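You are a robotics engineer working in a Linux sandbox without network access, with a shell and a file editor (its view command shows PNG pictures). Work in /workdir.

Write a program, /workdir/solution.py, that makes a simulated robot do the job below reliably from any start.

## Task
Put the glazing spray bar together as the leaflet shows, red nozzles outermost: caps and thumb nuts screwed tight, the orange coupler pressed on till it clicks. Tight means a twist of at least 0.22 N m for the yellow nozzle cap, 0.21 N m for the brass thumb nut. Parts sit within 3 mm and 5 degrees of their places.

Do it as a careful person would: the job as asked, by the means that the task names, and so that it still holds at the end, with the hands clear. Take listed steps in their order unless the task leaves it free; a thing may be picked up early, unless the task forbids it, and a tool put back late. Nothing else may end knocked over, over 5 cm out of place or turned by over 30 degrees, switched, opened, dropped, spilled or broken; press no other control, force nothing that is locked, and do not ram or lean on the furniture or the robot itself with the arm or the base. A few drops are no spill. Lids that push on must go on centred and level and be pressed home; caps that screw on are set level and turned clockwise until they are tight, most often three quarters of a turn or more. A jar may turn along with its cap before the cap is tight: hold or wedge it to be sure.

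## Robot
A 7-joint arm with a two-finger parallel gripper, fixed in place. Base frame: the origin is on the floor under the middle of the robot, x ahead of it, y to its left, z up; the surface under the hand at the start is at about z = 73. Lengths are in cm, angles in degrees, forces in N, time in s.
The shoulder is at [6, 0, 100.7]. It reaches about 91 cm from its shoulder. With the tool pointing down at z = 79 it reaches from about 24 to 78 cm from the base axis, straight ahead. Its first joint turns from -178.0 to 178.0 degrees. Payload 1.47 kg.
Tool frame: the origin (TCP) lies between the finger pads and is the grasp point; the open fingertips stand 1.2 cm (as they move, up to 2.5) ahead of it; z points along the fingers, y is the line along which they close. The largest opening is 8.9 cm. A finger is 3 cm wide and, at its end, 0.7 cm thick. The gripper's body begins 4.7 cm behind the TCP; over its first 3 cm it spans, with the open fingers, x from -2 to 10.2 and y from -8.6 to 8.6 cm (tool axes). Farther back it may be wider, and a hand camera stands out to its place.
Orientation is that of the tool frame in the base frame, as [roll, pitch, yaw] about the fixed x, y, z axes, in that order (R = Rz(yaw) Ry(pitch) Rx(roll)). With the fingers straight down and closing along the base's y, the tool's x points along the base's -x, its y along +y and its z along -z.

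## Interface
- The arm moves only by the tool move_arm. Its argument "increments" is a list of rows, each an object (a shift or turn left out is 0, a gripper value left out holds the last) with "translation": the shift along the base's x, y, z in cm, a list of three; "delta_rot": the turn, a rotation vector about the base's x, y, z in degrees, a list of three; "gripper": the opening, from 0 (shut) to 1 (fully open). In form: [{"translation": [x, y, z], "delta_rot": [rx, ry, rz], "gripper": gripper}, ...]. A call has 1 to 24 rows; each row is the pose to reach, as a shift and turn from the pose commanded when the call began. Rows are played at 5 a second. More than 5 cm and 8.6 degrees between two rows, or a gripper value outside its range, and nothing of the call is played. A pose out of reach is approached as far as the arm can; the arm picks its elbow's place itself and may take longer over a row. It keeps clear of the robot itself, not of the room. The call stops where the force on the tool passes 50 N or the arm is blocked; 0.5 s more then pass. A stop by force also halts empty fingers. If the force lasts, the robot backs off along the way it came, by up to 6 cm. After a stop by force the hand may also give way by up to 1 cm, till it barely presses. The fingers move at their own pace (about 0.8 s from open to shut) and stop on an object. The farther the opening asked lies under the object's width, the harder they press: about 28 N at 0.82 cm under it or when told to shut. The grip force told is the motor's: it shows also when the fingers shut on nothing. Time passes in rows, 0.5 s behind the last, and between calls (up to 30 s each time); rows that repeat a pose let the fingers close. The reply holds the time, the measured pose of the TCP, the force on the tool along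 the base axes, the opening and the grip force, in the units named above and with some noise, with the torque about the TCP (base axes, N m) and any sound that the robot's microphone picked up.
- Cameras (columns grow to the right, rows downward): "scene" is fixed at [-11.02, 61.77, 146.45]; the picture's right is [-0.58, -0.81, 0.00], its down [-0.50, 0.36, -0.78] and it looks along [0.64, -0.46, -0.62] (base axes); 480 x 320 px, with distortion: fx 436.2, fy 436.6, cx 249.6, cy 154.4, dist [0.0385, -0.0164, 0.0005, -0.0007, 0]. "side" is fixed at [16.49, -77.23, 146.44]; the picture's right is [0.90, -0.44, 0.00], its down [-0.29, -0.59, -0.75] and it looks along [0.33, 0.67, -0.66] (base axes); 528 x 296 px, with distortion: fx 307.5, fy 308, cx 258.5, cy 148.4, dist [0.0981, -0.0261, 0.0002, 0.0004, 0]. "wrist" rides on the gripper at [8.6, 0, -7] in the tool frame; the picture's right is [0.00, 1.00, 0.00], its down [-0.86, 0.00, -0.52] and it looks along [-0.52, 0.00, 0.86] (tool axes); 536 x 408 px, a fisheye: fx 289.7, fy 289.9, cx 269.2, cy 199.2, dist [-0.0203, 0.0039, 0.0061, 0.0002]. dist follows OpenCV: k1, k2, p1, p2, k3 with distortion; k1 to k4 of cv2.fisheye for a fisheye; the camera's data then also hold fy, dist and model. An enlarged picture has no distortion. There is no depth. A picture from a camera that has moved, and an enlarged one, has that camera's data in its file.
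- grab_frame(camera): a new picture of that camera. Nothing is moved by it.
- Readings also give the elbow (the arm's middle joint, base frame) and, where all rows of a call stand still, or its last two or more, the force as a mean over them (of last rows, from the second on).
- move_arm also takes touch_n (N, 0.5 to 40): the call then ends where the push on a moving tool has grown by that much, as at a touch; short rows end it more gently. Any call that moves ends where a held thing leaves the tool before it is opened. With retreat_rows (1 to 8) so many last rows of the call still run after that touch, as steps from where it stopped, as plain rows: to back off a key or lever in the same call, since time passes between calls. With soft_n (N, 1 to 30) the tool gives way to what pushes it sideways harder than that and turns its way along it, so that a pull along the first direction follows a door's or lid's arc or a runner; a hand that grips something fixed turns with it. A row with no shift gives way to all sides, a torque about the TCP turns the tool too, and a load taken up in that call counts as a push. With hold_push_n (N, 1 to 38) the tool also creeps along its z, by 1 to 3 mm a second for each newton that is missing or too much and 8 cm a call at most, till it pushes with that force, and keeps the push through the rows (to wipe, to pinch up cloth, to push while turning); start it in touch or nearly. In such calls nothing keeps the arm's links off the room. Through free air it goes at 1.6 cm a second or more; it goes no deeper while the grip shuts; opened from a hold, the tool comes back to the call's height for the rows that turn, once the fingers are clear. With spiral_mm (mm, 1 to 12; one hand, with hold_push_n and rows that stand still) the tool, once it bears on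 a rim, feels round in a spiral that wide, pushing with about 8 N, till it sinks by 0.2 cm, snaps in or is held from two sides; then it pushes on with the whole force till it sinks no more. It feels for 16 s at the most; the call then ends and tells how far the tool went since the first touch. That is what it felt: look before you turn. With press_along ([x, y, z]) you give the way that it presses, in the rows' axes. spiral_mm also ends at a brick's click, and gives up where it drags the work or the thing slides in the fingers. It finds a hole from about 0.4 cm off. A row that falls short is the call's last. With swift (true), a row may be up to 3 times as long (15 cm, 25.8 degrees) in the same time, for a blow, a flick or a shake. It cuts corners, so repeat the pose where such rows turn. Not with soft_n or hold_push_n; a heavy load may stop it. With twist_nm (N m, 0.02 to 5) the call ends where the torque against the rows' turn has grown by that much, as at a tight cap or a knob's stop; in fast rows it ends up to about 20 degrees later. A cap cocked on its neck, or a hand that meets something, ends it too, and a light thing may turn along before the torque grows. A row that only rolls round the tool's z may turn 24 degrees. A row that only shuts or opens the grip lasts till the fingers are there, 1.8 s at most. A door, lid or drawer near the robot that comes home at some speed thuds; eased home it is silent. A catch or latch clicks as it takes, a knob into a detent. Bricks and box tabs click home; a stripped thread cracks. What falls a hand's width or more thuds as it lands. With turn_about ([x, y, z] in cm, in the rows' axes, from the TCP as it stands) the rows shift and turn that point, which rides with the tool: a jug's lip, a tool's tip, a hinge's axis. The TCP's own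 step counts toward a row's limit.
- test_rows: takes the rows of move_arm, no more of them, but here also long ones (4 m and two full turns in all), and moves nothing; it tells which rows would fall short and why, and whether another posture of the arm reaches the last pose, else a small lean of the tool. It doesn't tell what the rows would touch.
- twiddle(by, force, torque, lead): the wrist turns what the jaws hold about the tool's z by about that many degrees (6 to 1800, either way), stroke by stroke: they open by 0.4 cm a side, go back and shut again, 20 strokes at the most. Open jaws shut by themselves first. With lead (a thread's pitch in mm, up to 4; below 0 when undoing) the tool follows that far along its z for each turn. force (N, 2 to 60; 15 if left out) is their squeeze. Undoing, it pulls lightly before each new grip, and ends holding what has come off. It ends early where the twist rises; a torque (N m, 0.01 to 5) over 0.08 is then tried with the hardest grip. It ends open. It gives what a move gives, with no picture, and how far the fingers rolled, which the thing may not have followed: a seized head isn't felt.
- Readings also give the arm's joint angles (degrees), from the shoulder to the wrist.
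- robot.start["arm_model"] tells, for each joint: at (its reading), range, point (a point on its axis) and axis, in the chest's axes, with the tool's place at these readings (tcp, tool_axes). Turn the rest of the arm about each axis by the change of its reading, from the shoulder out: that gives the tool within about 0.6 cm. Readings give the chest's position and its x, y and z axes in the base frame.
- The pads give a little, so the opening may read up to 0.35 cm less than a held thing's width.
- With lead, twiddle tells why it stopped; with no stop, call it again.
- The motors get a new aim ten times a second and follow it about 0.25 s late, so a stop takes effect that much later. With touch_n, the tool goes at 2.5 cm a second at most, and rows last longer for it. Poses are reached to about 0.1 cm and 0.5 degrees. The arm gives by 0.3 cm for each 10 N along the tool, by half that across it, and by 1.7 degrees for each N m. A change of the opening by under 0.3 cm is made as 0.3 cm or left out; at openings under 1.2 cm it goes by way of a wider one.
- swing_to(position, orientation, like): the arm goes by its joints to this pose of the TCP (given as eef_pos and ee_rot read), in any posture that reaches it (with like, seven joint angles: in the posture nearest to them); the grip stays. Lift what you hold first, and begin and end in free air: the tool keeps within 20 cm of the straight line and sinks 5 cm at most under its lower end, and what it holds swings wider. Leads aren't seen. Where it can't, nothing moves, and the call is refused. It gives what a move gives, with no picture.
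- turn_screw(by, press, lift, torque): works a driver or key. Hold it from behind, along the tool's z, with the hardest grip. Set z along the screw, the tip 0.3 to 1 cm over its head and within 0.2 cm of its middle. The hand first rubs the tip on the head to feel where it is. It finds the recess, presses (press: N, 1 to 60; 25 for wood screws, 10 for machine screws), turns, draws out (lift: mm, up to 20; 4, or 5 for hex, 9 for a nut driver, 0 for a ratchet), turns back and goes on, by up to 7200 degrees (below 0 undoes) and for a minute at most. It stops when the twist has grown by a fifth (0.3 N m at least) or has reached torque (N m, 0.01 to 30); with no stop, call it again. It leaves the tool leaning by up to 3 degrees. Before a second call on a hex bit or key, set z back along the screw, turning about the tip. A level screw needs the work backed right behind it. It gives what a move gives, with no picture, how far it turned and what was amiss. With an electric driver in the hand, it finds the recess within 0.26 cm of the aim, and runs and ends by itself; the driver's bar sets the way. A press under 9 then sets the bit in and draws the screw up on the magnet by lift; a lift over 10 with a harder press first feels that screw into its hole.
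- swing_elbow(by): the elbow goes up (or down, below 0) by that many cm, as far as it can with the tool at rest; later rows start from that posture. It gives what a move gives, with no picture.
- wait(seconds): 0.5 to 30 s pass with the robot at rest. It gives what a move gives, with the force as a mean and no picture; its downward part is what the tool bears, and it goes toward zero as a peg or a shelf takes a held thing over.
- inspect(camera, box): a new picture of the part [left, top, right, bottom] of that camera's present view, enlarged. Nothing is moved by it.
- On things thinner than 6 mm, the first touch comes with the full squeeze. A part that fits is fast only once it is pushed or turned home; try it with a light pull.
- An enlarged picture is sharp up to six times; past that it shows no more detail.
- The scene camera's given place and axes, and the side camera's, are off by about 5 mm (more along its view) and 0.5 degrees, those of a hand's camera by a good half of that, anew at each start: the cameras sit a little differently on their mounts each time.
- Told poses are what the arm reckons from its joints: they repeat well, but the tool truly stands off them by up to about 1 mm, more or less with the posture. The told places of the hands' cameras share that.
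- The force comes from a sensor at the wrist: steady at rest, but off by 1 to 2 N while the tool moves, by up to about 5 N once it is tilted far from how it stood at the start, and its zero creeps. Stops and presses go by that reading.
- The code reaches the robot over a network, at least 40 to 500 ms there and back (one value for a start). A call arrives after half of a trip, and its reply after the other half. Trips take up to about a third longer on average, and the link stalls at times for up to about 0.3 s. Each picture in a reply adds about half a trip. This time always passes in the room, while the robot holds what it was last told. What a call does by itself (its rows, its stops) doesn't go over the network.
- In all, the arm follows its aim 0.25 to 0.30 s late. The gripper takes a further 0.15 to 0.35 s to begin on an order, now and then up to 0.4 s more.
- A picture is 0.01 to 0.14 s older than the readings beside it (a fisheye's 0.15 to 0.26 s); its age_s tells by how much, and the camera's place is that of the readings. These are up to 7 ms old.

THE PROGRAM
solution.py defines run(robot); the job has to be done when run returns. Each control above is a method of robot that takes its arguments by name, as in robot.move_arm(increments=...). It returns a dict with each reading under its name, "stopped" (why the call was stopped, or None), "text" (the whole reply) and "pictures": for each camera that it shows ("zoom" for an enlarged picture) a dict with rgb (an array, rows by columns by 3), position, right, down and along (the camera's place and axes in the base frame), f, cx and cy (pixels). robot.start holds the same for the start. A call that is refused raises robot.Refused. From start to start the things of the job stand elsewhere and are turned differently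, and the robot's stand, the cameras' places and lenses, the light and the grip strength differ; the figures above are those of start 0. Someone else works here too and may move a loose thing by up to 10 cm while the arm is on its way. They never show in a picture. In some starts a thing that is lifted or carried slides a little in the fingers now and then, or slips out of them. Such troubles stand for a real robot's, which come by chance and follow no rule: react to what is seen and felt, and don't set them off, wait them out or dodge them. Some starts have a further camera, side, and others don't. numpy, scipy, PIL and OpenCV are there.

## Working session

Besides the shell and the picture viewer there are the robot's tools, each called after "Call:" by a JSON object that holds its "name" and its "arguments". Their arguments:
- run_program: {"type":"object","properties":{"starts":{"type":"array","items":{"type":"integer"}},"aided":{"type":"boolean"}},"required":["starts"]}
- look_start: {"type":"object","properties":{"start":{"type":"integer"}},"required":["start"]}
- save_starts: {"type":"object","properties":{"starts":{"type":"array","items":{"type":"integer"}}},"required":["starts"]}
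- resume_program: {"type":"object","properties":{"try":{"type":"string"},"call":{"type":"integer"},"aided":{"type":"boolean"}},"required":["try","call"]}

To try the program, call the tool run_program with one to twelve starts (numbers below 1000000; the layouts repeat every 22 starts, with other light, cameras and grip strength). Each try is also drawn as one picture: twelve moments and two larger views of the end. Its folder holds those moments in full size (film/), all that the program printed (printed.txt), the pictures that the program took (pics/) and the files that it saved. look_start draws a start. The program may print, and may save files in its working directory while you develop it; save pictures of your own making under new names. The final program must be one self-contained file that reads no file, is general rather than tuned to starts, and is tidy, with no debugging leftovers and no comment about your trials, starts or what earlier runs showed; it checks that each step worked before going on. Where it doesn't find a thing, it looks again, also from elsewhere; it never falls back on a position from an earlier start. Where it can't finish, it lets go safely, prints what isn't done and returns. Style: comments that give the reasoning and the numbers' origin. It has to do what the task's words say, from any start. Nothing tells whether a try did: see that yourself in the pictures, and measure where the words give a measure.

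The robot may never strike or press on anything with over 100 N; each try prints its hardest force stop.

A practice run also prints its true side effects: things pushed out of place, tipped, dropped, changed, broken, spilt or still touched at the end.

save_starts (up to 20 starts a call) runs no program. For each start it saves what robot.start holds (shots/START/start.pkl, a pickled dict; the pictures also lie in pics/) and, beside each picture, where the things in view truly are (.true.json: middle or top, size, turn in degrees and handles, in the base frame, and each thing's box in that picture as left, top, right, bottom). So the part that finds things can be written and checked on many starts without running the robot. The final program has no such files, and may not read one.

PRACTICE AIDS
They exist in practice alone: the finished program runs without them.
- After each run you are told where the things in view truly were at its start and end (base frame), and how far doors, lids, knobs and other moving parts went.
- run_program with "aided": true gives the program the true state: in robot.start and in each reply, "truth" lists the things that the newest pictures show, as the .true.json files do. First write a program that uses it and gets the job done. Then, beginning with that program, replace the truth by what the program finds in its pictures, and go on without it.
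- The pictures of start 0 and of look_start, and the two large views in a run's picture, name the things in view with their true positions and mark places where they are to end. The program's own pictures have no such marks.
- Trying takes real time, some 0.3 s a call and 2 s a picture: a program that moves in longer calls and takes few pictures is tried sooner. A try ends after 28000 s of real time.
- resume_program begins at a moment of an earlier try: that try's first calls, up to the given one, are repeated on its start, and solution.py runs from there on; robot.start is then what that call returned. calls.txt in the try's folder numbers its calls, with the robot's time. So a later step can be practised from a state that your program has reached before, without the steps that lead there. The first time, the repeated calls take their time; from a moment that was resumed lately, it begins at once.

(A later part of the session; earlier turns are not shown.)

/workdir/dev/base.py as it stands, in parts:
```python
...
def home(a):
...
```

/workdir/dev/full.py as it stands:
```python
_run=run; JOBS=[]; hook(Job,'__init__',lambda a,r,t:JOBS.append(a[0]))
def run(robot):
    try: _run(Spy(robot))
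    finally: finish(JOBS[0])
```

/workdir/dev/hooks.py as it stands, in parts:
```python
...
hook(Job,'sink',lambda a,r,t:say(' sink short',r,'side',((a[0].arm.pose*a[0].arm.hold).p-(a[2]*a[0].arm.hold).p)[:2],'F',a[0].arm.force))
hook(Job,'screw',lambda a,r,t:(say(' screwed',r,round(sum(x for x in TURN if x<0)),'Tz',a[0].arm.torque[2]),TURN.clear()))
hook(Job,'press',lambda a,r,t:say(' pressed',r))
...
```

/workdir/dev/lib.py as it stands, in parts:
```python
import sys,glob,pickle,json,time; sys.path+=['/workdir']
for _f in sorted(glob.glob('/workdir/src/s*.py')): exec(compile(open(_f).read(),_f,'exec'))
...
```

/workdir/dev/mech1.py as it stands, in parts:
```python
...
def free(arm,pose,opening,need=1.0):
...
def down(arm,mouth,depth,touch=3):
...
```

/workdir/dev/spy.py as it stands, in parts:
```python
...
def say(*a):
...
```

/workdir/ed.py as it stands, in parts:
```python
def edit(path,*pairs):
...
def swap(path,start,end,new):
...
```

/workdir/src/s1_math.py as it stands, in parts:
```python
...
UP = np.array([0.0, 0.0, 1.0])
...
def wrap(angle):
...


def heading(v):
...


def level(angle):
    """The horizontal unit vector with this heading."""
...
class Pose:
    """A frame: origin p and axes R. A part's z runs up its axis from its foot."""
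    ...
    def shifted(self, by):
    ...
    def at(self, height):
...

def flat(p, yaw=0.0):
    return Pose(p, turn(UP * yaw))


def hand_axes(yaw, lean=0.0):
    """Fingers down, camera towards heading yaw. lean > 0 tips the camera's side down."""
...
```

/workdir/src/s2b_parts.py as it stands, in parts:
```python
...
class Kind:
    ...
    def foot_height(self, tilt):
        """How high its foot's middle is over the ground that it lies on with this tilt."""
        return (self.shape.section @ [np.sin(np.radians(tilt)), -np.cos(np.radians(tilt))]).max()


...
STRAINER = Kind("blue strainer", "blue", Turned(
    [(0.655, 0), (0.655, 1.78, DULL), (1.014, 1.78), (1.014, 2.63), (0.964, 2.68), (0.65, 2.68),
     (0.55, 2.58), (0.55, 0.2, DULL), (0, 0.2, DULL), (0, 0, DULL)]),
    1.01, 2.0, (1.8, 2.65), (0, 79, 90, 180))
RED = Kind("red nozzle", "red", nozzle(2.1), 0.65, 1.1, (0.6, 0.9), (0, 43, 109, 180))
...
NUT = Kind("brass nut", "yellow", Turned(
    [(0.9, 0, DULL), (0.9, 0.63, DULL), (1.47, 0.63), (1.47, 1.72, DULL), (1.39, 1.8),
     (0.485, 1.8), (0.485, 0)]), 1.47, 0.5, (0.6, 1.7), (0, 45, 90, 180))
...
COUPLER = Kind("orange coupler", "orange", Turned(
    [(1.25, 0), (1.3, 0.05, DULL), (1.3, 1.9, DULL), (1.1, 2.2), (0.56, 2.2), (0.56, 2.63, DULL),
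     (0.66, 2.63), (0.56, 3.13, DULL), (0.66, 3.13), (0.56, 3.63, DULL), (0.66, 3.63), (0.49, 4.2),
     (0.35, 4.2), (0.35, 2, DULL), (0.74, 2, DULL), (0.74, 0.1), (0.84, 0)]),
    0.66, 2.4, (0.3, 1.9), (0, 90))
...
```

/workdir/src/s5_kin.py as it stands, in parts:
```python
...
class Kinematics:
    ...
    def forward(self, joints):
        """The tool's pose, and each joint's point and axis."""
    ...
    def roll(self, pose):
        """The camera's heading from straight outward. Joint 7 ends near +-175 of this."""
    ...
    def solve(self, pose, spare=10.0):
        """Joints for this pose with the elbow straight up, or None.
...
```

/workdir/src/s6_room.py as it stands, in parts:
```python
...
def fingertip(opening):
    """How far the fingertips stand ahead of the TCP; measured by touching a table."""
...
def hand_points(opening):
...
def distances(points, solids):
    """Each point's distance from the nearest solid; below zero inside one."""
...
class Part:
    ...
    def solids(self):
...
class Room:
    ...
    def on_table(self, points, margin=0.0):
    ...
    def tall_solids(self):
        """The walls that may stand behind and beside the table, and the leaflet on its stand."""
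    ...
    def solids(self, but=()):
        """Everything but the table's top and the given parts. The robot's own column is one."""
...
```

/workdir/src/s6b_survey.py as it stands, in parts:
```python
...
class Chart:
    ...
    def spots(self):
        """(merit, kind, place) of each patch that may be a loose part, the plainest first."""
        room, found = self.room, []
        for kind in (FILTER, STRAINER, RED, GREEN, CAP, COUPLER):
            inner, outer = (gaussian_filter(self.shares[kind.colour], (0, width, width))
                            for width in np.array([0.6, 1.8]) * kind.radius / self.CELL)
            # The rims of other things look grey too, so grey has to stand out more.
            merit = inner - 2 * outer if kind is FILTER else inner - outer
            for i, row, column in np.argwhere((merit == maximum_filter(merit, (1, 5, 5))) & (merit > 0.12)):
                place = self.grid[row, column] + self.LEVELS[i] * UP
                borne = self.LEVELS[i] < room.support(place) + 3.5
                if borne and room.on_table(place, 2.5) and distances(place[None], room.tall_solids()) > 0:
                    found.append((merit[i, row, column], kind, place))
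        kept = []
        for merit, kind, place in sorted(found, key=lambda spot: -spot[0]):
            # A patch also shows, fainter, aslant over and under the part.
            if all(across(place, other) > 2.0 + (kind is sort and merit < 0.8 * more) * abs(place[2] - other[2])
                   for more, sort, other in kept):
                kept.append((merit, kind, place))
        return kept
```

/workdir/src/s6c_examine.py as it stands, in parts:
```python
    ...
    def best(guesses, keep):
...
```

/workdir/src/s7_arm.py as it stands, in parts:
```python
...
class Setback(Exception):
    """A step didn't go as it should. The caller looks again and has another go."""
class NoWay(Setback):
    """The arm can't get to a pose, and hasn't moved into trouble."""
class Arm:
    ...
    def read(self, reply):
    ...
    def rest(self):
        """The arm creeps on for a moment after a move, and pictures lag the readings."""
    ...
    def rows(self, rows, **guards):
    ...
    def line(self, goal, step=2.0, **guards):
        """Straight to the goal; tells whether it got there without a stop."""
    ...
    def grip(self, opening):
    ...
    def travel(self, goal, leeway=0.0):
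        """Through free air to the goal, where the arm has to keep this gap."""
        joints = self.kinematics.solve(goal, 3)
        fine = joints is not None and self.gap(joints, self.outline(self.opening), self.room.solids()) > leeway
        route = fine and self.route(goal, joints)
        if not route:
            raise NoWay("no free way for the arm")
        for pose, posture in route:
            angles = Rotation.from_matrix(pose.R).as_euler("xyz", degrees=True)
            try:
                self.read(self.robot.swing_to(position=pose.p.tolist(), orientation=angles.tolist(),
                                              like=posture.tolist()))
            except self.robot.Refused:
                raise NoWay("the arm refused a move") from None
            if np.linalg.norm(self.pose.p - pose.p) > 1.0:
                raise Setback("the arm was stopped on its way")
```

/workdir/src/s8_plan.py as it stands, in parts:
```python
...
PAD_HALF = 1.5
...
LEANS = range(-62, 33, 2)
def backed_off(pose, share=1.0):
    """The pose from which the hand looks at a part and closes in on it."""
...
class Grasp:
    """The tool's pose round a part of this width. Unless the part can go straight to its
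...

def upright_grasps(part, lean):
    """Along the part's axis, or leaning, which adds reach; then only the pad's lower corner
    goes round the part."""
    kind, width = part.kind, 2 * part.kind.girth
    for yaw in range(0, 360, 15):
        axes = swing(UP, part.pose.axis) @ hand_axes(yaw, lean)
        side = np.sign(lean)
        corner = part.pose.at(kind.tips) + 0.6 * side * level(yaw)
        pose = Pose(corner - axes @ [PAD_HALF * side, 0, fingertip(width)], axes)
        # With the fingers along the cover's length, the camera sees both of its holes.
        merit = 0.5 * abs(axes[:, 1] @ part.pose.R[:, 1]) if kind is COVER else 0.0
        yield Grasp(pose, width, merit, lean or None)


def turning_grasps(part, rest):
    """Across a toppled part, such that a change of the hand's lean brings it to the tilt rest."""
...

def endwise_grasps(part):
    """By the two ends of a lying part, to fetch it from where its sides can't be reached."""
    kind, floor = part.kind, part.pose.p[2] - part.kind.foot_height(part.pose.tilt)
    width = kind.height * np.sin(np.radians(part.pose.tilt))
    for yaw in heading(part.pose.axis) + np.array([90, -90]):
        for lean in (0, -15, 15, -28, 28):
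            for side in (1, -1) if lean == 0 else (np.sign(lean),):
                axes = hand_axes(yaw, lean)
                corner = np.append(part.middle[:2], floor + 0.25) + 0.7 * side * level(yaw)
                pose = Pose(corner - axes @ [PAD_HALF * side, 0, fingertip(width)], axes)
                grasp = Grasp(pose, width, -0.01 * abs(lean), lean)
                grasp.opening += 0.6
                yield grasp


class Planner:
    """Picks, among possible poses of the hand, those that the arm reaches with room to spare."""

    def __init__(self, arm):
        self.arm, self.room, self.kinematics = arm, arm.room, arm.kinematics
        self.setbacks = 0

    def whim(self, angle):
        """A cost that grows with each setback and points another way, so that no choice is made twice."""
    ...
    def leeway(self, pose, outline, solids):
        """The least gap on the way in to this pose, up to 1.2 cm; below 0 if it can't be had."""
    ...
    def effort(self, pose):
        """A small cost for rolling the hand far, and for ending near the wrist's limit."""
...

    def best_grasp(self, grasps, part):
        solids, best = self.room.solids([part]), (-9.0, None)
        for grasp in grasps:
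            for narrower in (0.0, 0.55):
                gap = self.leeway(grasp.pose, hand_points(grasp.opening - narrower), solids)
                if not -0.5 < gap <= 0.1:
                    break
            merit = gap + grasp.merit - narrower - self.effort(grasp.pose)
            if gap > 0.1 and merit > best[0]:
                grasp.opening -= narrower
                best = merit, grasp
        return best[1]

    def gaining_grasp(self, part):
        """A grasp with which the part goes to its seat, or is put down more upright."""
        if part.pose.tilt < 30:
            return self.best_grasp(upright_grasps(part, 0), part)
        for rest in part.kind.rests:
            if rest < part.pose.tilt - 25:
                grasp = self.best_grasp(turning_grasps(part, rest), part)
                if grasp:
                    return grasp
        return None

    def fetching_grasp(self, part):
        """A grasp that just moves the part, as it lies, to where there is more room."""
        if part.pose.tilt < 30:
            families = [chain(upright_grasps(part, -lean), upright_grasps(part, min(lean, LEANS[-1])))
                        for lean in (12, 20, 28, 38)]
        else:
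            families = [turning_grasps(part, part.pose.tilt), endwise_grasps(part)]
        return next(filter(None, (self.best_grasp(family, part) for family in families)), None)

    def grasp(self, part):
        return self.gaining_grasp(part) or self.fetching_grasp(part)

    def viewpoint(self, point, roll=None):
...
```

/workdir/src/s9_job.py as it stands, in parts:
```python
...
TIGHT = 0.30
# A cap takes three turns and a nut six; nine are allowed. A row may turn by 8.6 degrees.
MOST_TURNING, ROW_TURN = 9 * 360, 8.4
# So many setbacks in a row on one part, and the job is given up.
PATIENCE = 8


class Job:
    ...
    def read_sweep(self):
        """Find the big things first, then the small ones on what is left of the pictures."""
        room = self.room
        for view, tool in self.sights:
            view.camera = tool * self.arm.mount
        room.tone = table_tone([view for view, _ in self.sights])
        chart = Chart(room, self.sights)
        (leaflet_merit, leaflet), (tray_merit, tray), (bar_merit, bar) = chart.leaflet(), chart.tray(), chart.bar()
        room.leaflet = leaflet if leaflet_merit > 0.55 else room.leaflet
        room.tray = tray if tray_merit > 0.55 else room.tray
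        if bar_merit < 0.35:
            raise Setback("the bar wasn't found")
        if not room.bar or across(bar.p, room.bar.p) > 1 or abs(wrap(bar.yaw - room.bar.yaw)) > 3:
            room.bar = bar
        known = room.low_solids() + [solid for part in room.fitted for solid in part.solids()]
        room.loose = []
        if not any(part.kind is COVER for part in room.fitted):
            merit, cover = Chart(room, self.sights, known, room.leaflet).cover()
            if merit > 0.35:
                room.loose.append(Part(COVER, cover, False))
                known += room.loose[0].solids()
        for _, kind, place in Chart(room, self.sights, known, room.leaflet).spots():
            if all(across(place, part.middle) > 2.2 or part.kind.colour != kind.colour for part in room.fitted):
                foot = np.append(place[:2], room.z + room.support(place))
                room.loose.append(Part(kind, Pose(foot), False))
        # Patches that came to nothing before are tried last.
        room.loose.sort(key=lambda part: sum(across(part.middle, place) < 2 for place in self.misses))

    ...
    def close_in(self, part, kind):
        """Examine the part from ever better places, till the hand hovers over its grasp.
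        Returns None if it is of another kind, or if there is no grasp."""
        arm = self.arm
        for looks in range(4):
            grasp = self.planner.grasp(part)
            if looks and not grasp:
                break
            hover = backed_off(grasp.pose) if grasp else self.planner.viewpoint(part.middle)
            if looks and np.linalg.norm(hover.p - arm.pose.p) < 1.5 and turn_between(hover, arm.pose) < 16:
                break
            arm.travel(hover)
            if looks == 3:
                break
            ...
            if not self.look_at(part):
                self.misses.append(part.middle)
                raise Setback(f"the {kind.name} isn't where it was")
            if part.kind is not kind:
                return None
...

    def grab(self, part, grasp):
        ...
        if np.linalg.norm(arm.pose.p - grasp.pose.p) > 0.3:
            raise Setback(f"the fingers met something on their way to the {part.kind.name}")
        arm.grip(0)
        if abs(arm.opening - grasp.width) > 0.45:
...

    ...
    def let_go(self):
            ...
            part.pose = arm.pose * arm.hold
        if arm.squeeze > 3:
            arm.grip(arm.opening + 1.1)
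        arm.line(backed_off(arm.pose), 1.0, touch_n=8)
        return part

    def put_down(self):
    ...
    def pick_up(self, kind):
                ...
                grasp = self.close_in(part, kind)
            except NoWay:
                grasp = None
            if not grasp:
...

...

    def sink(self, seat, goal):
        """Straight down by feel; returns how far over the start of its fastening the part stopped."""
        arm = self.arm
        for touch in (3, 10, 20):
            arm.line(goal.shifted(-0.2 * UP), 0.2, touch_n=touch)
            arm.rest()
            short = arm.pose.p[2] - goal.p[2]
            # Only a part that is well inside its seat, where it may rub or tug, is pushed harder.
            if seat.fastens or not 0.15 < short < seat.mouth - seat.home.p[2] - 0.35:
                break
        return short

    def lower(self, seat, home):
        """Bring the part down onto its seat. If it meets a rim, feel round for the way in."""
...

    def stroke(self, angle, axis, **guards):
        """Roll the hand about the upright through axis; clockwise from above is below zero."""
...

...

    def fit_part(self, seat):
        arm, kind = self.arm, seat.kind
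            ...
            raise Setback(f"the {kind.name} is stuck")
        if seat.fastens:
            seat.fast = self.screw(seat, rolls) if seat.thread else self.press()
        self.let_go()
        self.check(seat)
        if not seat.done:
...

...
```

```bash
cd /workdir && cat ed.py && grep -B3 "SETBACK.*slipped" runs/01[567]_start*/log.txt | cut -c1-200 | grep -v "^--" | cut -d/ -f2- && python3 - <<'E'
import sys; sys.path.insert(0,'/workdir')
from ed import *
J='src/s9_job.py'
swap(J,'    def sink(self','    def lower(self','''    def sink(self, seat, goal):
        """Straight down by feel; returns how far over the start of its fastening the part stopped."""
        arm, depth = self.arm, seat.mouth - seat.home.p[2] - seat.thread
        # A part may rub or tug on its way in. Once on the chamfer it gets 10 N, well inside 20.
        for touch, inside in ((3, 0.0), (10, 0.35), (20, depth)):
            arm.line(goal.shifted(-0.2 * UP), 0.2, touch_n=touch)
            arm.rest()
            short = arm.pose.p[2] - goal.p[2]
            if seat.kind is COUPLER or not 0.15 < short < depth - inside:
                break
        return short

''')
swap(J,'    def stroke(self','    def fit_part(self','''    def stroke(self, angle, **guards):
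        """Roll the hand about the upright; clockwise from above is below zero. Returns how far it went."""
        arm, count = self.arm, int(np.ceil(abs(angle) / ROW_TURN))
        before = arm.pose.yaw
        arm.rows([{"delta_rot": [0.0, 0.0, angle * (i + 1) / count]} for i in range(count)], **guards)
        return angle + wrap(arm.pose.yaw - before - angle)

    def tighten(self, zero):
        """Degree by degree, till the twist read at rest is enough. Where the pads ride over a rib
        of the knurl it sags for up to 30 degrees; only if it stays away is the part still running."""
        arm, slack = self.arm, 0
        for _ in range(45):
            twist = arm.torque[2] - zero
            slack = slack + 1 if twist < 0.08 else 0
            if twist >= TIGHT or slack > 12:
                break
            self.stroke(-1.0)
        return arm.torque[2] - zero >= TIGHT

    def screw(self, seat, rolls):
        """Turn the held part clockwise, stroke by stroke, till it is felt to come tight.
        Returns how far it turned."""
        arm, kind, turned = self.arm, seat.kind, 0.0
        axis, zero, width = (arm.pose * arm.hold).p, arm.torque[2], arm.held_width
        # Each new grip is taken as if the part were half way down.
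        axis[2] = self.room.z + seat.home.p[2] + seat.thread / 2 + kind.tips + fingertip(width)
        # A light push starts the thread. From here on the part belongs to the bar and isn't lifted.
        first = {"hold_push_n": 4, "turn_about": [*(axis - arm.pose.p)[:2].tolist(), 0.0]}
        arm.held = None
        while turned < MOST_TURNING:
            before, room_left = arm.pose, self.kinematics.roll(arm.pose) - rolls[0] - 20
            angle = self.stroke(-np.clip(room_left, 10, 24 * ROW_TURN), twist_nm=0.14, **first)
            turned -= angle
            if abs(arm.opening - width) > 0.35:
                raise Setback(f"the {kind.name} got away while it was screwed on")
            if (arm.stopped or arm.torque[2] - zero > 0.12) and self.tighten(zero):
                return turned
            # The thread is stiffer than the arm, so a long stroke shows where its axis truly is.
            if angle < -90:
                axis[:2] = pivot(before, arm.pose)
            arm.grip(width + 1.0)
            self.stroke(np.clip(rolls[-1] - self.kinematics.roll(arm.pose), 1, 24 * ROW_TURN))
            arm.line(Pose(axis, hand_axes(arm.pose.yaw)))
            zero, first = arm.torque[2], {}
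            arm.grip(0)
        raise Setback(f"the {kind.name} didn't come tight")

    def press(self):
        """Push down, some 2 N harder at each step, till the coupler is heard to click. That takes
        up to 35 N; the arm stops at 50. The arm bends sideways under such a load (0.15 mm a
        newton), which each step makes up for, so that the push stays straight."""
        arm, clicked = self.arm, False
        zero, asked = arm.force, arm.pose.p
        for _ in range(36):
            push = arm.force - zero
            if clicked or push[2] > 43 or arm.stopped:
                break
            step = np.append(0.012 * push[:2], -0.12)
            arm.rows([{"translation": step.tolist()}] * 2)
            asked = asked + step
            clicked = any(sound in arm.text for sound in ("snap", "click"))
        if not arm.stopped:
            # What the arm was asked for and couldn't do, it would do as soon as it is free.
            arm.rows([{"translation": (arm.pose.p - asked - 0.15 * UP).tolist()}] * 2)
        if not clicked:
            raise Setback("the coupler didn't click")

''')
edit(J,'''        if seat.fastens:
            seat.fast = self.screw(seat, rolls) if seat.thread else self.press()
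        self.let_go()
''','''        if kind is COUPLER:
            self.press()
        elif seat.thread and self.screw(seat, rolls) < COCKED and lifted:
            arm.read(arm.robot.twiddle(by=-COCKED - 90, force=30, lead=-1))
            raise Setback(f"the {kind.name} went on askew")
        seat.fast = seat.fastens
        self.let_go()
''','''MOST_TURNING, ROW_TURN = 9 * 360, 8.4
''','''MOST_TURNING, ROW_TURN = 9 * 360, 8.4
# A part that binds within so many degrees has crossed its thread.
COCKED = 540
''','''        if arm.squeeze > 3:
            arm.grip(arm.opening + 1.1)
        arm.line(backed_off(arm.pose), 1.0, touch_n=8)
        return part
''','''        away, wider = backed_off(arm.pose), 1.1 if arm.squeeze > 3 else 0.0
        for _ in range(3):
            if wider:
                arm.grip(arm.opening + wider)
            if arm.line(away, 1.0, touch_n=8):
                break
            # A finger has caught on something.
            wider = 0.8
        return part
''')
edit('src/s1_math.py','''def flat(p''','''def pivot(a, b):
    """The upright line, as its x and y, about which pose a turns into pose b."""
    spin = (b.R @ a.R.T)[:2, :2]
    return np.linalg.solve(np.eye(2) - spin, b.p[:2] - spin @ a.p[:2])


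def flat(p''')
edit('src/s6b_survey.py','''                if borne and room.on_table(place, 2.5) and distances(place[None], room.tall_solids()) > 0:
''','''                # Along the table's edge the floor makes faint patches.
                plain = merit[i, row, column] > 0.3 or room.on_table(place, 2.5)
                if borne and plain and distances(place[None], room.tall_solids()) > 0:
''')
swap('src/s7_arm.py','        for pose, posture in route:\n','\0','') if 0 else None
s=open('src/s7_arm.py').read(); i=s.index('        for pose, posture in route:\n            angles')
s=s[:i]+'''        for pose, posture in route:
            try:
                self.swing_to(pose, posture)
            except self.robot.Refused:
                # The robot turns down a wide swing close over the table, but takes it in pieces.
                for piece in np.linspace(self.joints, posture, 5)[1:-1]:
                    self.swing_to(self.kinematics.forward(piece)[0], piece)
                self.swing_to(pose, posture)

    def swing_to(self, pose, posture):
        angles = Rotation.from_matrix(pose.R).as_euler("xyz", degrees=True)
        self.read(self.robot.swing_to(position=pose.p.tolist(), orientation=angles.tolist(), like=posture.tolist()))
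        if np.linalg.norm(self.pose.p - pose.p) > 1.0:
            raise Setback("the arm was stopped on its way")
'''
open('src/s7_arm.py','w').write(s)
P='src/s8_plan.py'
edit(P,'''def upright_grasps(part, lean):''','''def corner_grasp(place, axes, lean, width):
    """The pose of a leaning hand whose pads reach round the point 9 mm over place with
    their lower corners, so that the point is as far from the tip as from the side."""
    side = np.sign(lean)
    corner = place + 0.9 * side * np.tan(np.radians(45 - abs(lean))) * level(heading(axes[:, 0]))
    return Pose(corner - axes @ [PAD_HALF * side, 0, fingertip(width)], axes)


def upright_grasps(part, lean):''','''    """Along the part's axis, or leaning, which adds reach; then only the pad's lower corner
    goes round the part."""''','''    """Along the part's axis, or leaning, which adds reach and needs less room."""''','''        side = np.sign(lean)
        corner = part.pose.at(kind.tips) + 0.6 * side * level(yaw)
        pose = Pose(corner - axes @ [PAD_HALF * side, 0, fingertip(width)], axes)
''','''        pose = corner_grasp(part.pose.at(kind.tips), axes, lean, width)
''')
swap(P,'def endwise_grasps','class Planner','''def endwise_grasps(part):
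    """By the two ends of a lying part, to fetch it from where its sides can't be reached."""
    kind, tilt = part.kind, part.pose.tilt
    # Where its two ends stand along the ground, from its foot.
    back, front = -kind.foot_height(tilt - 90), kind.foot_height(tilt + 90)
    place = part.pose.p + (back + front) / 2 * level(heading(part.pose.axis))
    place[2] += 0.25 - kind.foot_height(tilt)
    for yaw in heading(part.pose.axis) + np.array([90, -90]):
        for lean in (0, -15, 15, -28, 28, -40, -50, -60):
            pose = corner_grasp(place, hand_axes(yaw, lean), lean, front - back)
            grasp = Grasp(pose, front - back, -0.01 * abs(lean), lean)
            grasp.opening += 0.6
            yield grasp


''')
edit(P,'''            families = [chain(upright_grasps(part, -lean), upright_grasps(part, min(lean, LEANS[-1])))
                        for lean in (12, 20, 28, 38)]
''','''            families = [chain(*(upright_grasps(part, lean) for lean in leans))
                        for leans in ((-12, 12), (-20, 20), (-28, 28), (-38, 32), (-48,), (-58,))]
''','''        solids, best = self.room.solids([part]), (-9.0, None)
        for grasp in grasps:
            for narrower in (0.0, 0.55):
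                gap = self.leeway(grasp.pose, hand_points(grasp.opening - narrower), solids)
                if not -0.5 < gap <= 0.1:
                    break
            merit = gap + grasp.merit - narrower - self.effort(grasp.pose)
            if gap > 0.1 and merit > best[0]:
''','''        solids, best = self.room.solids([part]), (-9.0, None)
        for grasp in grasps:
            for narrower in (0.0, 0.55):
                gap = self.leeway(grasp.pose, hand_points(grasp.opening - narrower), solids)
                if gap > 0.1 or gap <= -1.0:
                    break
            merit = gap + grasp.merit - narrower - self.effort(grasp.pose)
            if gap > need and merit > best[0]:
''','def best_grasp(self, grasps, part):','def best_grasp(self, grasps, part, need):',
'''    def gaining_grasp(self, part):''','''    def gaining_grasp(self, part, need=0.1):''','upright_grasps(part, 0), part)','upright_grasps(part, 0), part, need)','turning_grasps(part, rest), part)','turning_grasps(part, rest), part, need)',
'def fetching_grasp(self, part):','def fetching_grasp(self, part, need=0.1):','self.best_grasp(family, part) for','self.best_grasp(family, part, need) for',
'''        return self.gaining_grasp(part) or self.fetching_grasp(part)
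''','''        """The best grasp that keeps 1 mm clear. The neighbours' places are only good to 5 mm, so
        where there is none, one that seems to overlap by that much is worth a gentle try."""
        for need in (0.1, -0.2, -0.5):
            grasp = self.gaining_grasp(part, need) or self.fetching_grasp(part, need)
            if grasp:
                break
        return grasp
''')
E
python3 - <<'E'
exec(open('/workdir/dev/lib.py').read())
for k in (COUPLER,RED,NUT,STRAINER):
    for t in k.rests[1:3]: print(k.name,t,round(k.foot_height(t-90),2),round(k.foot_height(t+90),2))
E
```

```text
def edit(path,*pairs):
    s=open(path).read()
    for a,b in zip(pairs[::2],pairs[1::2]):
        assert s.count(a)==1,(path,s.count(a),a)
        s=s.replace(a,b)
    open(path,'w').write(s)
def swap(path,start,end,new):
    s=open(path).read(); i=s.index(start); j=s.index(end,i+len(start)) if end else len(s)
    open(path,'w').write(s[:i]+new+s[j:])
015_start0/log.txt- held False [0.22, 0.0, 4.89] axis [0.02, -0.01, -1.0] m 0.37 pic 210
015_start0/log.txt- put_down [48.60 -29.61 77.91 t180.0 y-40] 0.1s
015_start0/log.txt-   #1132 swing_to  [48.04, -29.93, 82.25] w 0.0 gf 22.6 F [1.1, 0.8, 0.6] Tz 0.0 STOP the held thing left the tool; the commanded pose is now the measured one
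015_start0/log.txt:SETBACK the orange coupler slipped out of the fingers
017_start5/log.txt-   #154 move_arm {'touch_n': 6} [30.54, 31.82, 82.48] w 1.92 gf 28.0 F [0.4, 0.1, 0.1] Tz -0.01
017_start5/log.txt- grabbed blue strainer hold [0.06, 0.0, 4.5] tool [30.46 31.84 77.46 t179.7 y180] after None drop 0.0 w 1.92
017_start5/log.txt-   #155 swing_to  [44.28, 18.49, 86.91] w 0.0 gf 21.7 F [6.1, -12.4, 4.4] Tz 0.01 STOP the held thing left the tool; the commanded pose is now the measured one
017_start5/log.txt:SETBACK the blue strainer slipped out of the fingers
017_start5/log.txt- held True [-1.48, 0.0, 2.96] axis [0.87, 0.0, -0.48] m 0.76 pic 141
017_start5/log.txt- put_down [35.93 -27.60 75.76 t119.1 y80] 0.1s
017_start5/log.txt-   #903 swing_to  [30.61, -10.54, 81.7] w 0.0 gf 20.4 F [0.4, 0.5, 0.6] Tz 0.01 STOP the held thing left the tool; the commanded pose is now the measured one
017_start5/log.txt:SETBACK the orange coupler slipped out of the fingers
017_start9/log.txt-   #416 move_arm  [31.11, 17.77, 76.3] w 3.56 gf 26.9 F [-0.3, -0.1, 0.0] Tz -0.01
017_start9/log.txt-   #417 move_arm {'touch_n': 6} [31.08, 17.76, 77.3] w 3.56 gf 28.2 F [-0.4, -0.2, -0.3] Tz 0.0
017_start9/log.txt-   #418 move_arm {'touch_n': 6} [31.14, 17.75, 81.27] w 1.96 gf 1.6 F [-0.2, -0.1, 0.1] Tz -0.02 STOP stopped in row 9: the held thing left the tool; the commanded pose is now 
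017_start9/log.txt:SETBACK the yellow cap slipped out of the fingers
orange coupler 90 0.0 4.2
red nozzle 43 -0.11 1.8
red nozzle 109 0.15 1.94
brass nut 45 -0.34 2.26
brass nut 90 0.0 1.8
blue strainer 79 0.0 2.81
blue strainer 90 0.0 2.68
```

```bash
cd /workdir && python3 - <<'E'
import sys; sys.path.insert(0,'/workdir')
from ed import *
edit('src/s2b_parts.py','[np.sin(np.radians(tilt)), -np.cos','[abs(np.sin(np.radians(tilt))), -np.cos')
edit('src/s7_arm.py','''            except self.robot.Refused:
                # The robot''','''            except NoWay:
                # The robot''','''        self.read(self.robot.swing_to(position=pose.p.tolist(), orientation=angles.tolist(), like=posture.tolist()))
''','''        try:
            self.read(self.robot.swing_to(position=pose.p.tolist(), orientation=angles.tolist(),
                                          like=posture.tolist()))
        except self.robot.Refused:
            raise NoWay("the arm refused a move") from None
''')
edit('src/s9_job.py','''            raise Setback(f"the fingers met something on their way to the {part.kind.name}")
''','''            self.misses.append(part.middle)
            raise Setback(f"the fingers met something on their way to the {part.kind.name}")
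''','# Patches that came to nothing before are tried last.','# Places that came to nothing before are tried last.')
edit('dev/hooks.py',"say(' screwed',r,round","say(' screwed',round(r),round")
E
cat sm.py; time OMP_NUM_THREADS=1 python3 dev/cover.py 84,87,90
```

```text
import sys,glob,re
for d in sorted(glob.glob(f'runs/{sys.argv[1]}*'),key=lambda d:int(d.split('start')[1].split('_')[0])):
    try: L=open(d+'/log.txt').read().split('\n')
    except FileNotFoundError: print(d,'no log'); continue
    g=lambda p:[m for l in L for m in re.findall(p,l)]
    mn=lambda p:min(map(float,g(p)),default=0)
    ch=[eval(x) for x in g(r'CHECK .* True m \S+ (\[.*\])')]
    print(d[5:],'z',g(r'^mount.* z (\S+)')[:1],'done',len(g('CHECK .* True')),'sinks',len(g(' sink short')),'regr',len(g(' put_down')),'minm ex',mn(r' examine .* m (\S+)'),'held',mn(r' held .* m (\S+)'),'chk',mn(r'CHECK .* True m ([\d.]+)'),
      'maxoff',max([max(map(abs,c[:2])) for c in ch],default=0),max([abs(c[2]) for c in ch],default=0),'turn',[int(x[1:]) for x in g(r'screwed \w+ (\S+)')],'Tz',max(map(float,g(r'move_arm .* Tz (\S+)')),default=0),'gf',max(map(float,g(r' gf (\S+)'))),'heard',sorted(set(g(r'heard: (.*)'))),'noway',len(g(' noway')))
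[84, 87, 90]
white filter      0 f       f       .      
white filter     89 fffffGG f..f..G .......
white filter    180 G       G       .      
blue strainer     0 f       f       .      
blue strainer    79 fffffGG ...f..G .......
blue strainer    90 fffffGG ...f..G .......
blue strainer   180 G       G       .      
red nozzle        0 f       f       .      
red nozzle       43 fffffGG f..f..G .......
red nozzle      109 fffffGG f..f..G .......
red nozzle      180 G       G       .      
green nozzle      0 f       f       .      
green nozzle     43 fffffGG f..f..G .......
green nozzle    105 fffffGG f..f..G .......
green nozzle    180 G       G       .      
yellow cap        0 f       f       .      
yellow cap       90 fffffGG f..f..G .......
yellow cap      180 G       G       .      
cover             0 fffffff fffffff .......
brass nut         0 f       f       .      
brass nut        45 fffffGG f..f..G .......
brass nut        90 fffffGG f..f..G .......
brass nut       180 G       G       .      
orange coupler    0 f       f       .      
orange coupler   90 fffffGG f..f..G .......
real	3m12.983s
user	5m13.186s
sys	0m0.127s
```

```bash
cd /workdir && sed -i "s/g(r'screwed \\\\w+ (\\\\S+)')/g(r'screwed \\\\w+ (-\\\\S+)')/" sm.py && python3 build.py && (python3 -m pyflakes solution.py 2>/dev/null || python3 -m py_compile solution.py); python3 build.py dev/spy.py dev/hooks.py dev/full.py && python3 -m py_compile solution.py && cat build.py
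```

```text
1860 lines
1931 lines
import sys,glob
# python3 build.py [extra files...]  -> solution.py
src=''.join(open(f).read() for f in sorted(glob.glob('/workdir/src/s*.py')))
for f in sys.argv[1:]: src+='\n\n'+open(f).read()
open('/workdir/solution.py','w').write(src); compile(src,'solution.py','exec'); print(len(src.splitlines()),'lines')
```

Call:
{"name": "run_program", "arguments": {"starts": [2,4,7,9,10,11]}}

```text
start 2: the program ran to its end; ended at 1811 s after 892 calls; force stops 0; side effects: none; picture: runs/018_start2/film.png
truly, at the start (base frame, cm): steel spray bar middle [39.5, 8.5, 76.8], turned -90.0 degrees; blue strainer middle [35.4, 47.4, 74.3], turned -174.0 degrees; red nozzle middle [39.5, 45.5, 74.0], turned 46.0 degrees; blue strainer middle [41.1, 63.0, 74.3], turned 33.0 degrees; green nozzle middle [31.8, 31.4, 74.2], turned -93.0 degrees; blue strainer middle [43.8, 31.8, 74.3], turned 84.0 degrees; green nozzle middle [23.5, 39.2, 74.2], turned -105.0 degrees; blue strainer middle [50.5, 57.9, 74.3], turned -83.0 degrees; red nozzle middle [27.0, 27.1, 74.0], turned -49.0 degrees; white filter middle [25.4, -27.0, 74.7], turned 152.0 degrees; filter cover middle [58.0, -24.3, 74.7], turned -103.0 degrees; yellow nozzle cap middle [24.9, 55.8, 74.4], turned 132.0 degrees; yellow nozzle cap middle [66.6, 40.2, 74.4], turned 121.0 degrees; yellow nozzle cap middle [54.5, 10.9, 74.4], turned -148.0 degrees; yellow nozzle cap middle [61.9, 47.0, 74.4], turned -56.0 degrees; brass thumb nut middle [39.9, -25.8, 73.9], turned -109.0 degrees
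truly, at the end (base frame, cm): steel spray bar middle [39.5, 8.4, 76.8], turned -90.0 degrees; blue strainer middle [39.5, 22.2, 79.5], turned 176.0 degrees; red nozzle middle [39.6, 2.7, 81.3], turned -12.0 degrees; blue strainer middle [39.5, 9.2, 79.5], turned 1.0 degrees; green nozzle middle [39.6, 9.2, 81.5], turned -128.0 degrees; blue strainer middle [39.5, 15.7, 79.5], turned 153.0 degrees; green nozzle middle [39.5, 15.7, 81.5], turned -147.0 degrees; blue strainer middle [39.6, 2.7, 79.5], turned 119.0 degrees; red nozzle middle [39.5, 22.2, 81.3], turned -68.0 degrees; white filter middle [39.5, -5.8, 79.1], turned -157.0 degrees; filter cover middle [39.5, -5.8, 80.9], turned -90.0 degrees; yellow nozzle cap middle [39.5, 15.7, 80.2], turned 137.0 degrees; yellow nozzle cap middle [39.5, 9.2, 80.2], turned -177.0 degrees; yellow nozzle cap middle [39.5, 22.2, 80.2], turned -49.0 degrees; yellow nozzle cap middle [39.5, 2.7, 80.2], turned 112.0 degrees; brass thumb nut middle [45.6, -5.7, 80.5], turned -38.0 degrees
Setback: the yellow cap isn't where it was.
The spray bar is put together.

start 4: the program ran to its end; ended at 1793 s after 841 calls; force stops 0; side effects: none; picture: runs/018_start4/film.png
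truly, at the start (base frame, cm): steel spray bar middle [54.8, 0.5, 76.8], turned -24.0 degrees; blue strainer middle [57.5, 17.5, 74.3], turned -24.0 degrees; red nozzle middle [50.0, 20.4, 74.0], turned -61.0 degrees; blue strainer middle [73.5, 22.2, 74.3], turned -141.0 degrees; green nozzle middle [38.4, 25.8, 74.2], turned 86.0 degrees; blue strainer middle [39.6, 35.1, 74.3], turned 175.0 degrees; green nozzle middle [64.5, 25.4, 74.2], turned -17.0 degrees; blue strainer middle [72.4, 37.7, 74.3], turned -5.0 degrees; red nozzle middle [45.6, 21.6, 74.0], turned -73.0 degrees; white filter middle [47.3, -33.6, 74.7], turned 107.0 degrees; filter cover middle [69.5, -33.3, 74.7], turned -69.0 degrees; yellow nozzle cap middle [57.1, 52.2, 74.4], turned 131.0 degrees; yellow nozzle cap middle [39.2, 46.4, 74.4], turned 21.0 degrees; yellow nozzle cap middle [46.3, 27.6, 74.4], turned -4.0 degrees; yellow nozzle cap middle [46.1, 44.0, 74.4], turned 61.0 degrees; brass thumb nut middle [57.0, -37.8, 73.9], turned 97.0 degrees
truly, at the end (base frame, cm): steel spray bar middle [54.8, 0.5, 76.8], turned -24.0 degrees; blue strainer middle [54.1, 0.8, 79.5], turned -39.0 degrees; red nozzle middle [60.1, -1.9, 81.3], turned -90.0 degrees; blue strainer middle [48.2, 3.4, 79.5], turned -154.0 degrees; green nozzle middle [48.2, 3.4, 81.5], turned 50.0 degrees; blue strainer middle [42.2, 6.0, 79.5], turned 138.0 degrees; green nozzle middle [54.2, 0.8, 81.5], turned -46.0 degrees; blue strainer middle [60.1, -1.9, 79.5], turned -62.0 degrees; red nozzle middle [42.2, 6.0, 81.3], turned -96.0 degrees; white filter middle [67.8, -5.2, 79.1], turned 132.0 degrees; filter cover middle [67.8, -5.2, 80.9], turned -24.0 degrees; yellow nozzle cap middle [60.0, -1.8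, 80.2], turned 85.0 degrees; yellow nozzle cap middle [42.2, 6.1, 80.2], turned 53.0 degrees; yellow nozzle cap middle [54.1, 0.8, 80.2], turned 33.0 degrees; yellow nozzle cap middle [48.1, 3.4, 80.2], turned 90.0 degrees; brass thumb nut middle [65.4, -10.8, 80.5], turned -84.0 degrees
The spray bar is put together.

start 7: the program ran to its end; ended at 1460 s after 812 calls; force stops 0; side effects: none; picture: runs/018_start7/film.png
truly, at the start (base frame, cm): steel spray bar middle [54.1, 4.5, 76.8], turned -86.0 degrees; blue strainer middle [64.0, 35.6, 74.3], turned -159.0 degrees; red nozzle middle [49.6, 25.4, 74.0], turned 54.0 degrees; blue strainer middle [50.4, 55.8, 74.3], turned 65.0 degrees; green nozzle middle [55.4, 52.0, 74.2], turned 66.0 degrees; blue strainer middle [39.0, 50.3, 74.3], turned 169.0 degrees; green nozzle middle [33.6, 51.9, 74.2], turned -178.0 degrees; blue strainer middle [29.5, 19.7, 74.3], turned 132.0 degrees; red nozzle middle [33.8, 10.1, 74.0], turned 39.0 degrees; white filter middle [28.2, -22.8, 74.7], turned -169.0 degrees; filter cover middle [38.6, -16.8, 74.7], turned -12.0 degrees; yellow nozzle cap middle [31.6, 27.1, 74.4], turned 36.0 degrees; yellow nozzle cap middle [35.0, 33.4, 74.4], turned -171.0 degrees; yellow nozzle cap middle [41.3, 33.5, 74.4], turned 93.0 degrees; yellow nozzle cap middle [35.4, -4.3, 74.4], turned 112.0 degrees; brass thumb nut middle [49.9, -20.4, 73.9], turned -117.0 degrees
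truly, at the end (base frame, cm): steel spray bar middle [54.0, 4.5, 76.8], turned -86.0 degrees; blue strainer middle [54.0, 5.3, 79.5], turned 176.0 degrees; red nozzle middle [54.4, -1.3, 81.3], turned 22.0 degrees; blue strainer middle [54.5, -1.3, 79.5], turned 19.0 degrees; green nozzle middle [53.9, 5.3, 81.5], turned 30.0 degrees; blue strainer middle [53.0, 18.2, 79.5], turned 144.0 degrees; green nozzle middle [53.6, 11.8, 81.5], turned 133.0 degrees; blue strainer middle [53.6, 11.8, 79.5], turned 116.0 degrees; red nozzle middle [53.0, 18.2, 81.3], turned 27.0 degrees; white filter middle [55.1, -9.7, 79.1], turned -150.0 degrees; filter cover middle [55.0, -9.6, 80.9], turned -86.0 degrees; yellow nozzle cap middle [53.5, 11.8, 80.2], turned 72.0 degrees; yellow nozzle cap middle [53.0, 18.3, 80.2], turned -127.0 degrees; yellow nozzle cap middle [54.5, -1.2, 80.2], turned 56.0 degrees; yellow nozzle cap middle [54.0, 5.3, 80.2], turned 172.0 degrees; brass thumb nut middle [61.2, -9.2, 80.5], turned 97.0 degrees
The spray bar is put together.

start 9: the program ran to its end; ended at 1664 s after 918 calls; force stops 0; side effects: none; picture: runs/018_start9/film.png
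truly, at the start (base frame, cm): steel spray bar middle [46.2, 26.5, 76.8], turned -49.0 degrees; blue strainer middle [21.9, 42.9, 74.3], turned -27.0 degrees; red nozzle middle [12.2, 63.0, 74.1], turned 100.0 degrees; blue strainer middle [32.5, 46.4, 74.3], turned -113.0 degrees; green nozzle middle [12.4, 55.7, 74.2], turned -144.0 degrees; blue strainer middle [8.5, 40.2, 74.3], turned -92.0 degrees; green nozzle middle [50.7, 43.6, 74.2], turned -72.0 degrees; blue strainer middle [14.1, 47.4, 74.3], turned -10.0 degrees; red nozzle middle [39.3, 52.5, 74.0], turned -67.0 degrees; white filter middle [65.7, 15.9, 74.7], turned -38.0 degrees; filter cover middle [81.1, 26.2, 74.7], turned -138.0 degrees; yellow nozzle cap middle [18.1, 24.6, 74.4], turned -5.0 degrees; yellow nozzle cap middle [4.7, 68.8, 74.4], turned -44.0 degrees; yellow nozzle cap middle [27.7, 65.2, 74.4], turned 136.0 degrees; yellow nozzle cap middle [31.1, 17.7, 74.4], turned 57.0 degrees; brass thumb nut middle [64.7, 2.2, 73.9], turned 6.0 degrees
truly, at the end (base frame, cm): steel spray bar middle [46.2, 26.5, 76.8], turned -49.0 degrees; red nozzle middle [37.3, 36.9, 81.3], turned 64.0 degrees; blue strainer middle [50.0, 22.2, 79.5], turned -118.0 degrees; green nozzle middle [41.5, 32.1, 81.5], turned 166.0 degrees; blue strainer middle [45.8, 27.0, 79.5], turned -133.0 degrees; green nozzle middle [45.8, 27.1, 81.5], turned -83.0 degrees; blue strainer middle [37.3, 37.0, 79.5], turned -36.0 degrees; red nozzle middle [50.0, 22.2, 81.3], turned -98.0 degrees; white filter middle [55.5, 15.7, 79.1], turned -50.0 degrees; filter cover middle [55.6, 15.8, 80.9], turned 131.0 degrees; yellow nozzle cap middle [37.2, 36.9, 80.2], turned 160.0 degrees; yellow nozzle cap middle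 [45.7, 27.1, 80.2], turned -29.0 degrees; yellow nozzle cap middle [49.9, 22.2, 80.2], turned -130.0 degrees; yellow nozzle cap middle [41.4, 32.0, 80.2], turned -102.0 degrees; brass thumb nut middle [50.9, 11.8, 80.5], turned -89.0 degrees; brass thumb nut middle [60.1, 19.7, 80.5], turned -159.0 degrees
Setback: the yellow cap doesn't sit in the fingers as it should.
Setback: the brass nut slipped out of the fingers.
The spray bar is put together.

start 10: the program ran to its end; ended at 1501 s after 796 calls; force stops 0; side effects: none; picture: runs/018_start10/film.png
truly, at the start (base frame, cm): steel spray bar middle [42.1, -34.0, 76.8], turned -135.0 degrees; blue strainer middle [48.1, 2.8, 74.3], turned -23.0 degrees; red nozzle middle [45.5, -14.5, 74.0], turned 75.0 degrees; blue strainer middle [80.5, -20.9, 74.3], turned 150.0 degrees; green nozzle middle [68.4, -25.7, 74.2], turned 97.0 degrees; blue strainer middle [53.1, -12.7, 74.3], turned -96.0 degrees; green nozzle middle [69.6, 11.0, 74.2], turned 93.0 degrees; blue strainer middle [38.6, -23.1, 74.3], turned 161.0 degrees; red nozzle middle [65.8, 3.5, 74.0], turned -120.0 degrees; white filter middle [30.5, -30.0, 74.7], turned 116.0 degrees; filter cover middle [10.7, -69.0, 74.7], turned 38.0 degrees; yellow nozzle cap middle [50.3, -5.3, 74.4], turned -98.0 degrees; yellow nozzle cap middle [59.8, -1.4, 74.4], turned -138.0 degrees; yellow nozzle cap middle [58.6, 5.5, 74.4], turned -179.0 degrees; yellow nozzle cap middle [55.5, -37.1, 74.4], turned -121.0 degrees; brass thumb nut middle [16.3, -45.8, 73.9], turned 18.0 degrees
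truly, at the end (base frame, cm): steel spray bar middle [42.1, -34.0, 76.8], turned -134.0 degrees; blue strainer middle [42.7, -33.5, 79.5], turned -66.0 degrees; red nozzle middle [51.8, -24.2, 81.3], turned 65.0 degrees; blue strainer middle [38.1, -38.1, 79.5], turned 35.0 degrees; green nozzle middle [42.6, -33.5, 81.5], turned 76.0 degrees; blue strainer middle [47.3, -28.9, 79.5], turned -115.0 degrees; green nozzle middle [47.2, -28.9, 81.5], turned 46.0 degrees; red nozzle middle [38.1, -38.2, 81.3], turned -173.0 degrees; white filter middle [32.2, -44.1, 79.1], turned 116.0 degrees; filter cover middle [32.2, -44.1, 80.9], turned -135.0 degrees; yellow nozzle cap middle [47.2, -28.8, 80.2], turned -64.0 degrees; yellow nozzle cap middle [42.7, -33.4, 80.2], turned -110.0 degrees; yellow nozzle cap middle [51.8, -24.2, 80.2], turned -167.0 degrees; yellow nozzle cap middle [38.1, -38.1, 80.2], turned -133.0 degrees; brass thumb nut middle [27.8, -39.9, 80.5], turned 160.0 degrees; brass thumb nut middle [36.5, -48.4, 80.5], turned 31.0 degrees
The spray bar is put together.

start 11: the program ran to its end; ended at 1692 s after 824 calls; force stops 0; side effects: none; picture: runs/018_start11/film.png
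truly, at the start (base frame, cm): steel spray bar middle [42.9, 27.5, 76.8], turned 74.0 degrees; blue strainer middle [26.6, 35.6, 74.3], turned 151.0 degrees; red nozzle middle [3.7, 60.0, 74.0], turned 14.0 degrees; blue strainer middle [0.5, 51.2, 74.3], turned 83.0 degrees; green nozzle middle [31.0, 57.6, 74.2], turned -159.0 degrees; blue strainer middle [11.2, 54.4, 74.3], turned 69.0 degrees; green nozzle middle [8.3, 58.8, 74.2], turned 140.0 degrees; blue strainer middle [15.3, 51.1, 74.3], turned 21.0 degrees; red nozzle middle [7.4, 41.2, 74.0], turned 83.0 degrees; white filter middle [56.8, -4.5, 74.7], turned -165.0 degrees; filter cover middle [67.7, 19.1, 74.7], turned 113.0 degrees; yellow nozzle cap middle [36.4, 48.7, 74.4], turned -61.0 degrees; yellow nozzle cap middle [25.3, 73.8, 74.4], turned -19.0 degrees; yellow nozzle cap middle [30.2, 41.9, 74.4], turned 150.0 degrees; yellow nozzle cap middle [32.9, 67.0, 74.4], turned -166.0 degrees; brass thumb nut middle [71.7, 8.8, 73.9], turned -31.0 degrees
truly, at the end (base frame, cm): steel spray bar middle [42.9, 27.4, 76.8], turned 74.0 degrees; blue strainer middle [40.9, 20.4, 79.5], turned 121.0 degrees; red nozzle middle [44.5, 32.9, 81.3], turned -38.0 degrees; blue strainer middle [39.1, 14.2, 79.5], turned 15.0 degrees; green nozzle middle [40.8, 20.4, 81.5], turned 151.0 degrees; red nozzle middle [39.2, 14.2, 81.3], turned 16.0 degrees; white filter middle [46.7, 41.1, 79.0], turned -120.0 degrees; filter cover middle [46.8, 41.1, 80.9], turned 74.0 degrees; yellow nozzle cap middle [40.9, 20.4, 80.2], turned -21.0 degrees; yellow nozzle cap middle [44.4, 32.9, 80.2], turned 63.0 degrees; yellow nozzle cap middle [39.1, 14.2, 80.2], turned -172.0 degrees; yellow nozzle cap middle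 [42.6, 26.7, 80.2], turned -121.0 degrees; brass thumb nut middle [40.9, 42.8, 80.5], turned 101.0 degrees; brass thumb nut middle [52.6, 39.4, 80.5], turned 54.0 degrees; orange hose coupler middle [46.8, 41.1, 83.3], turned -104.0 degrees; leaflet middle [63.8, 56.7, 86.3], turned -49.0 degrees
The spray bar is put together.
```

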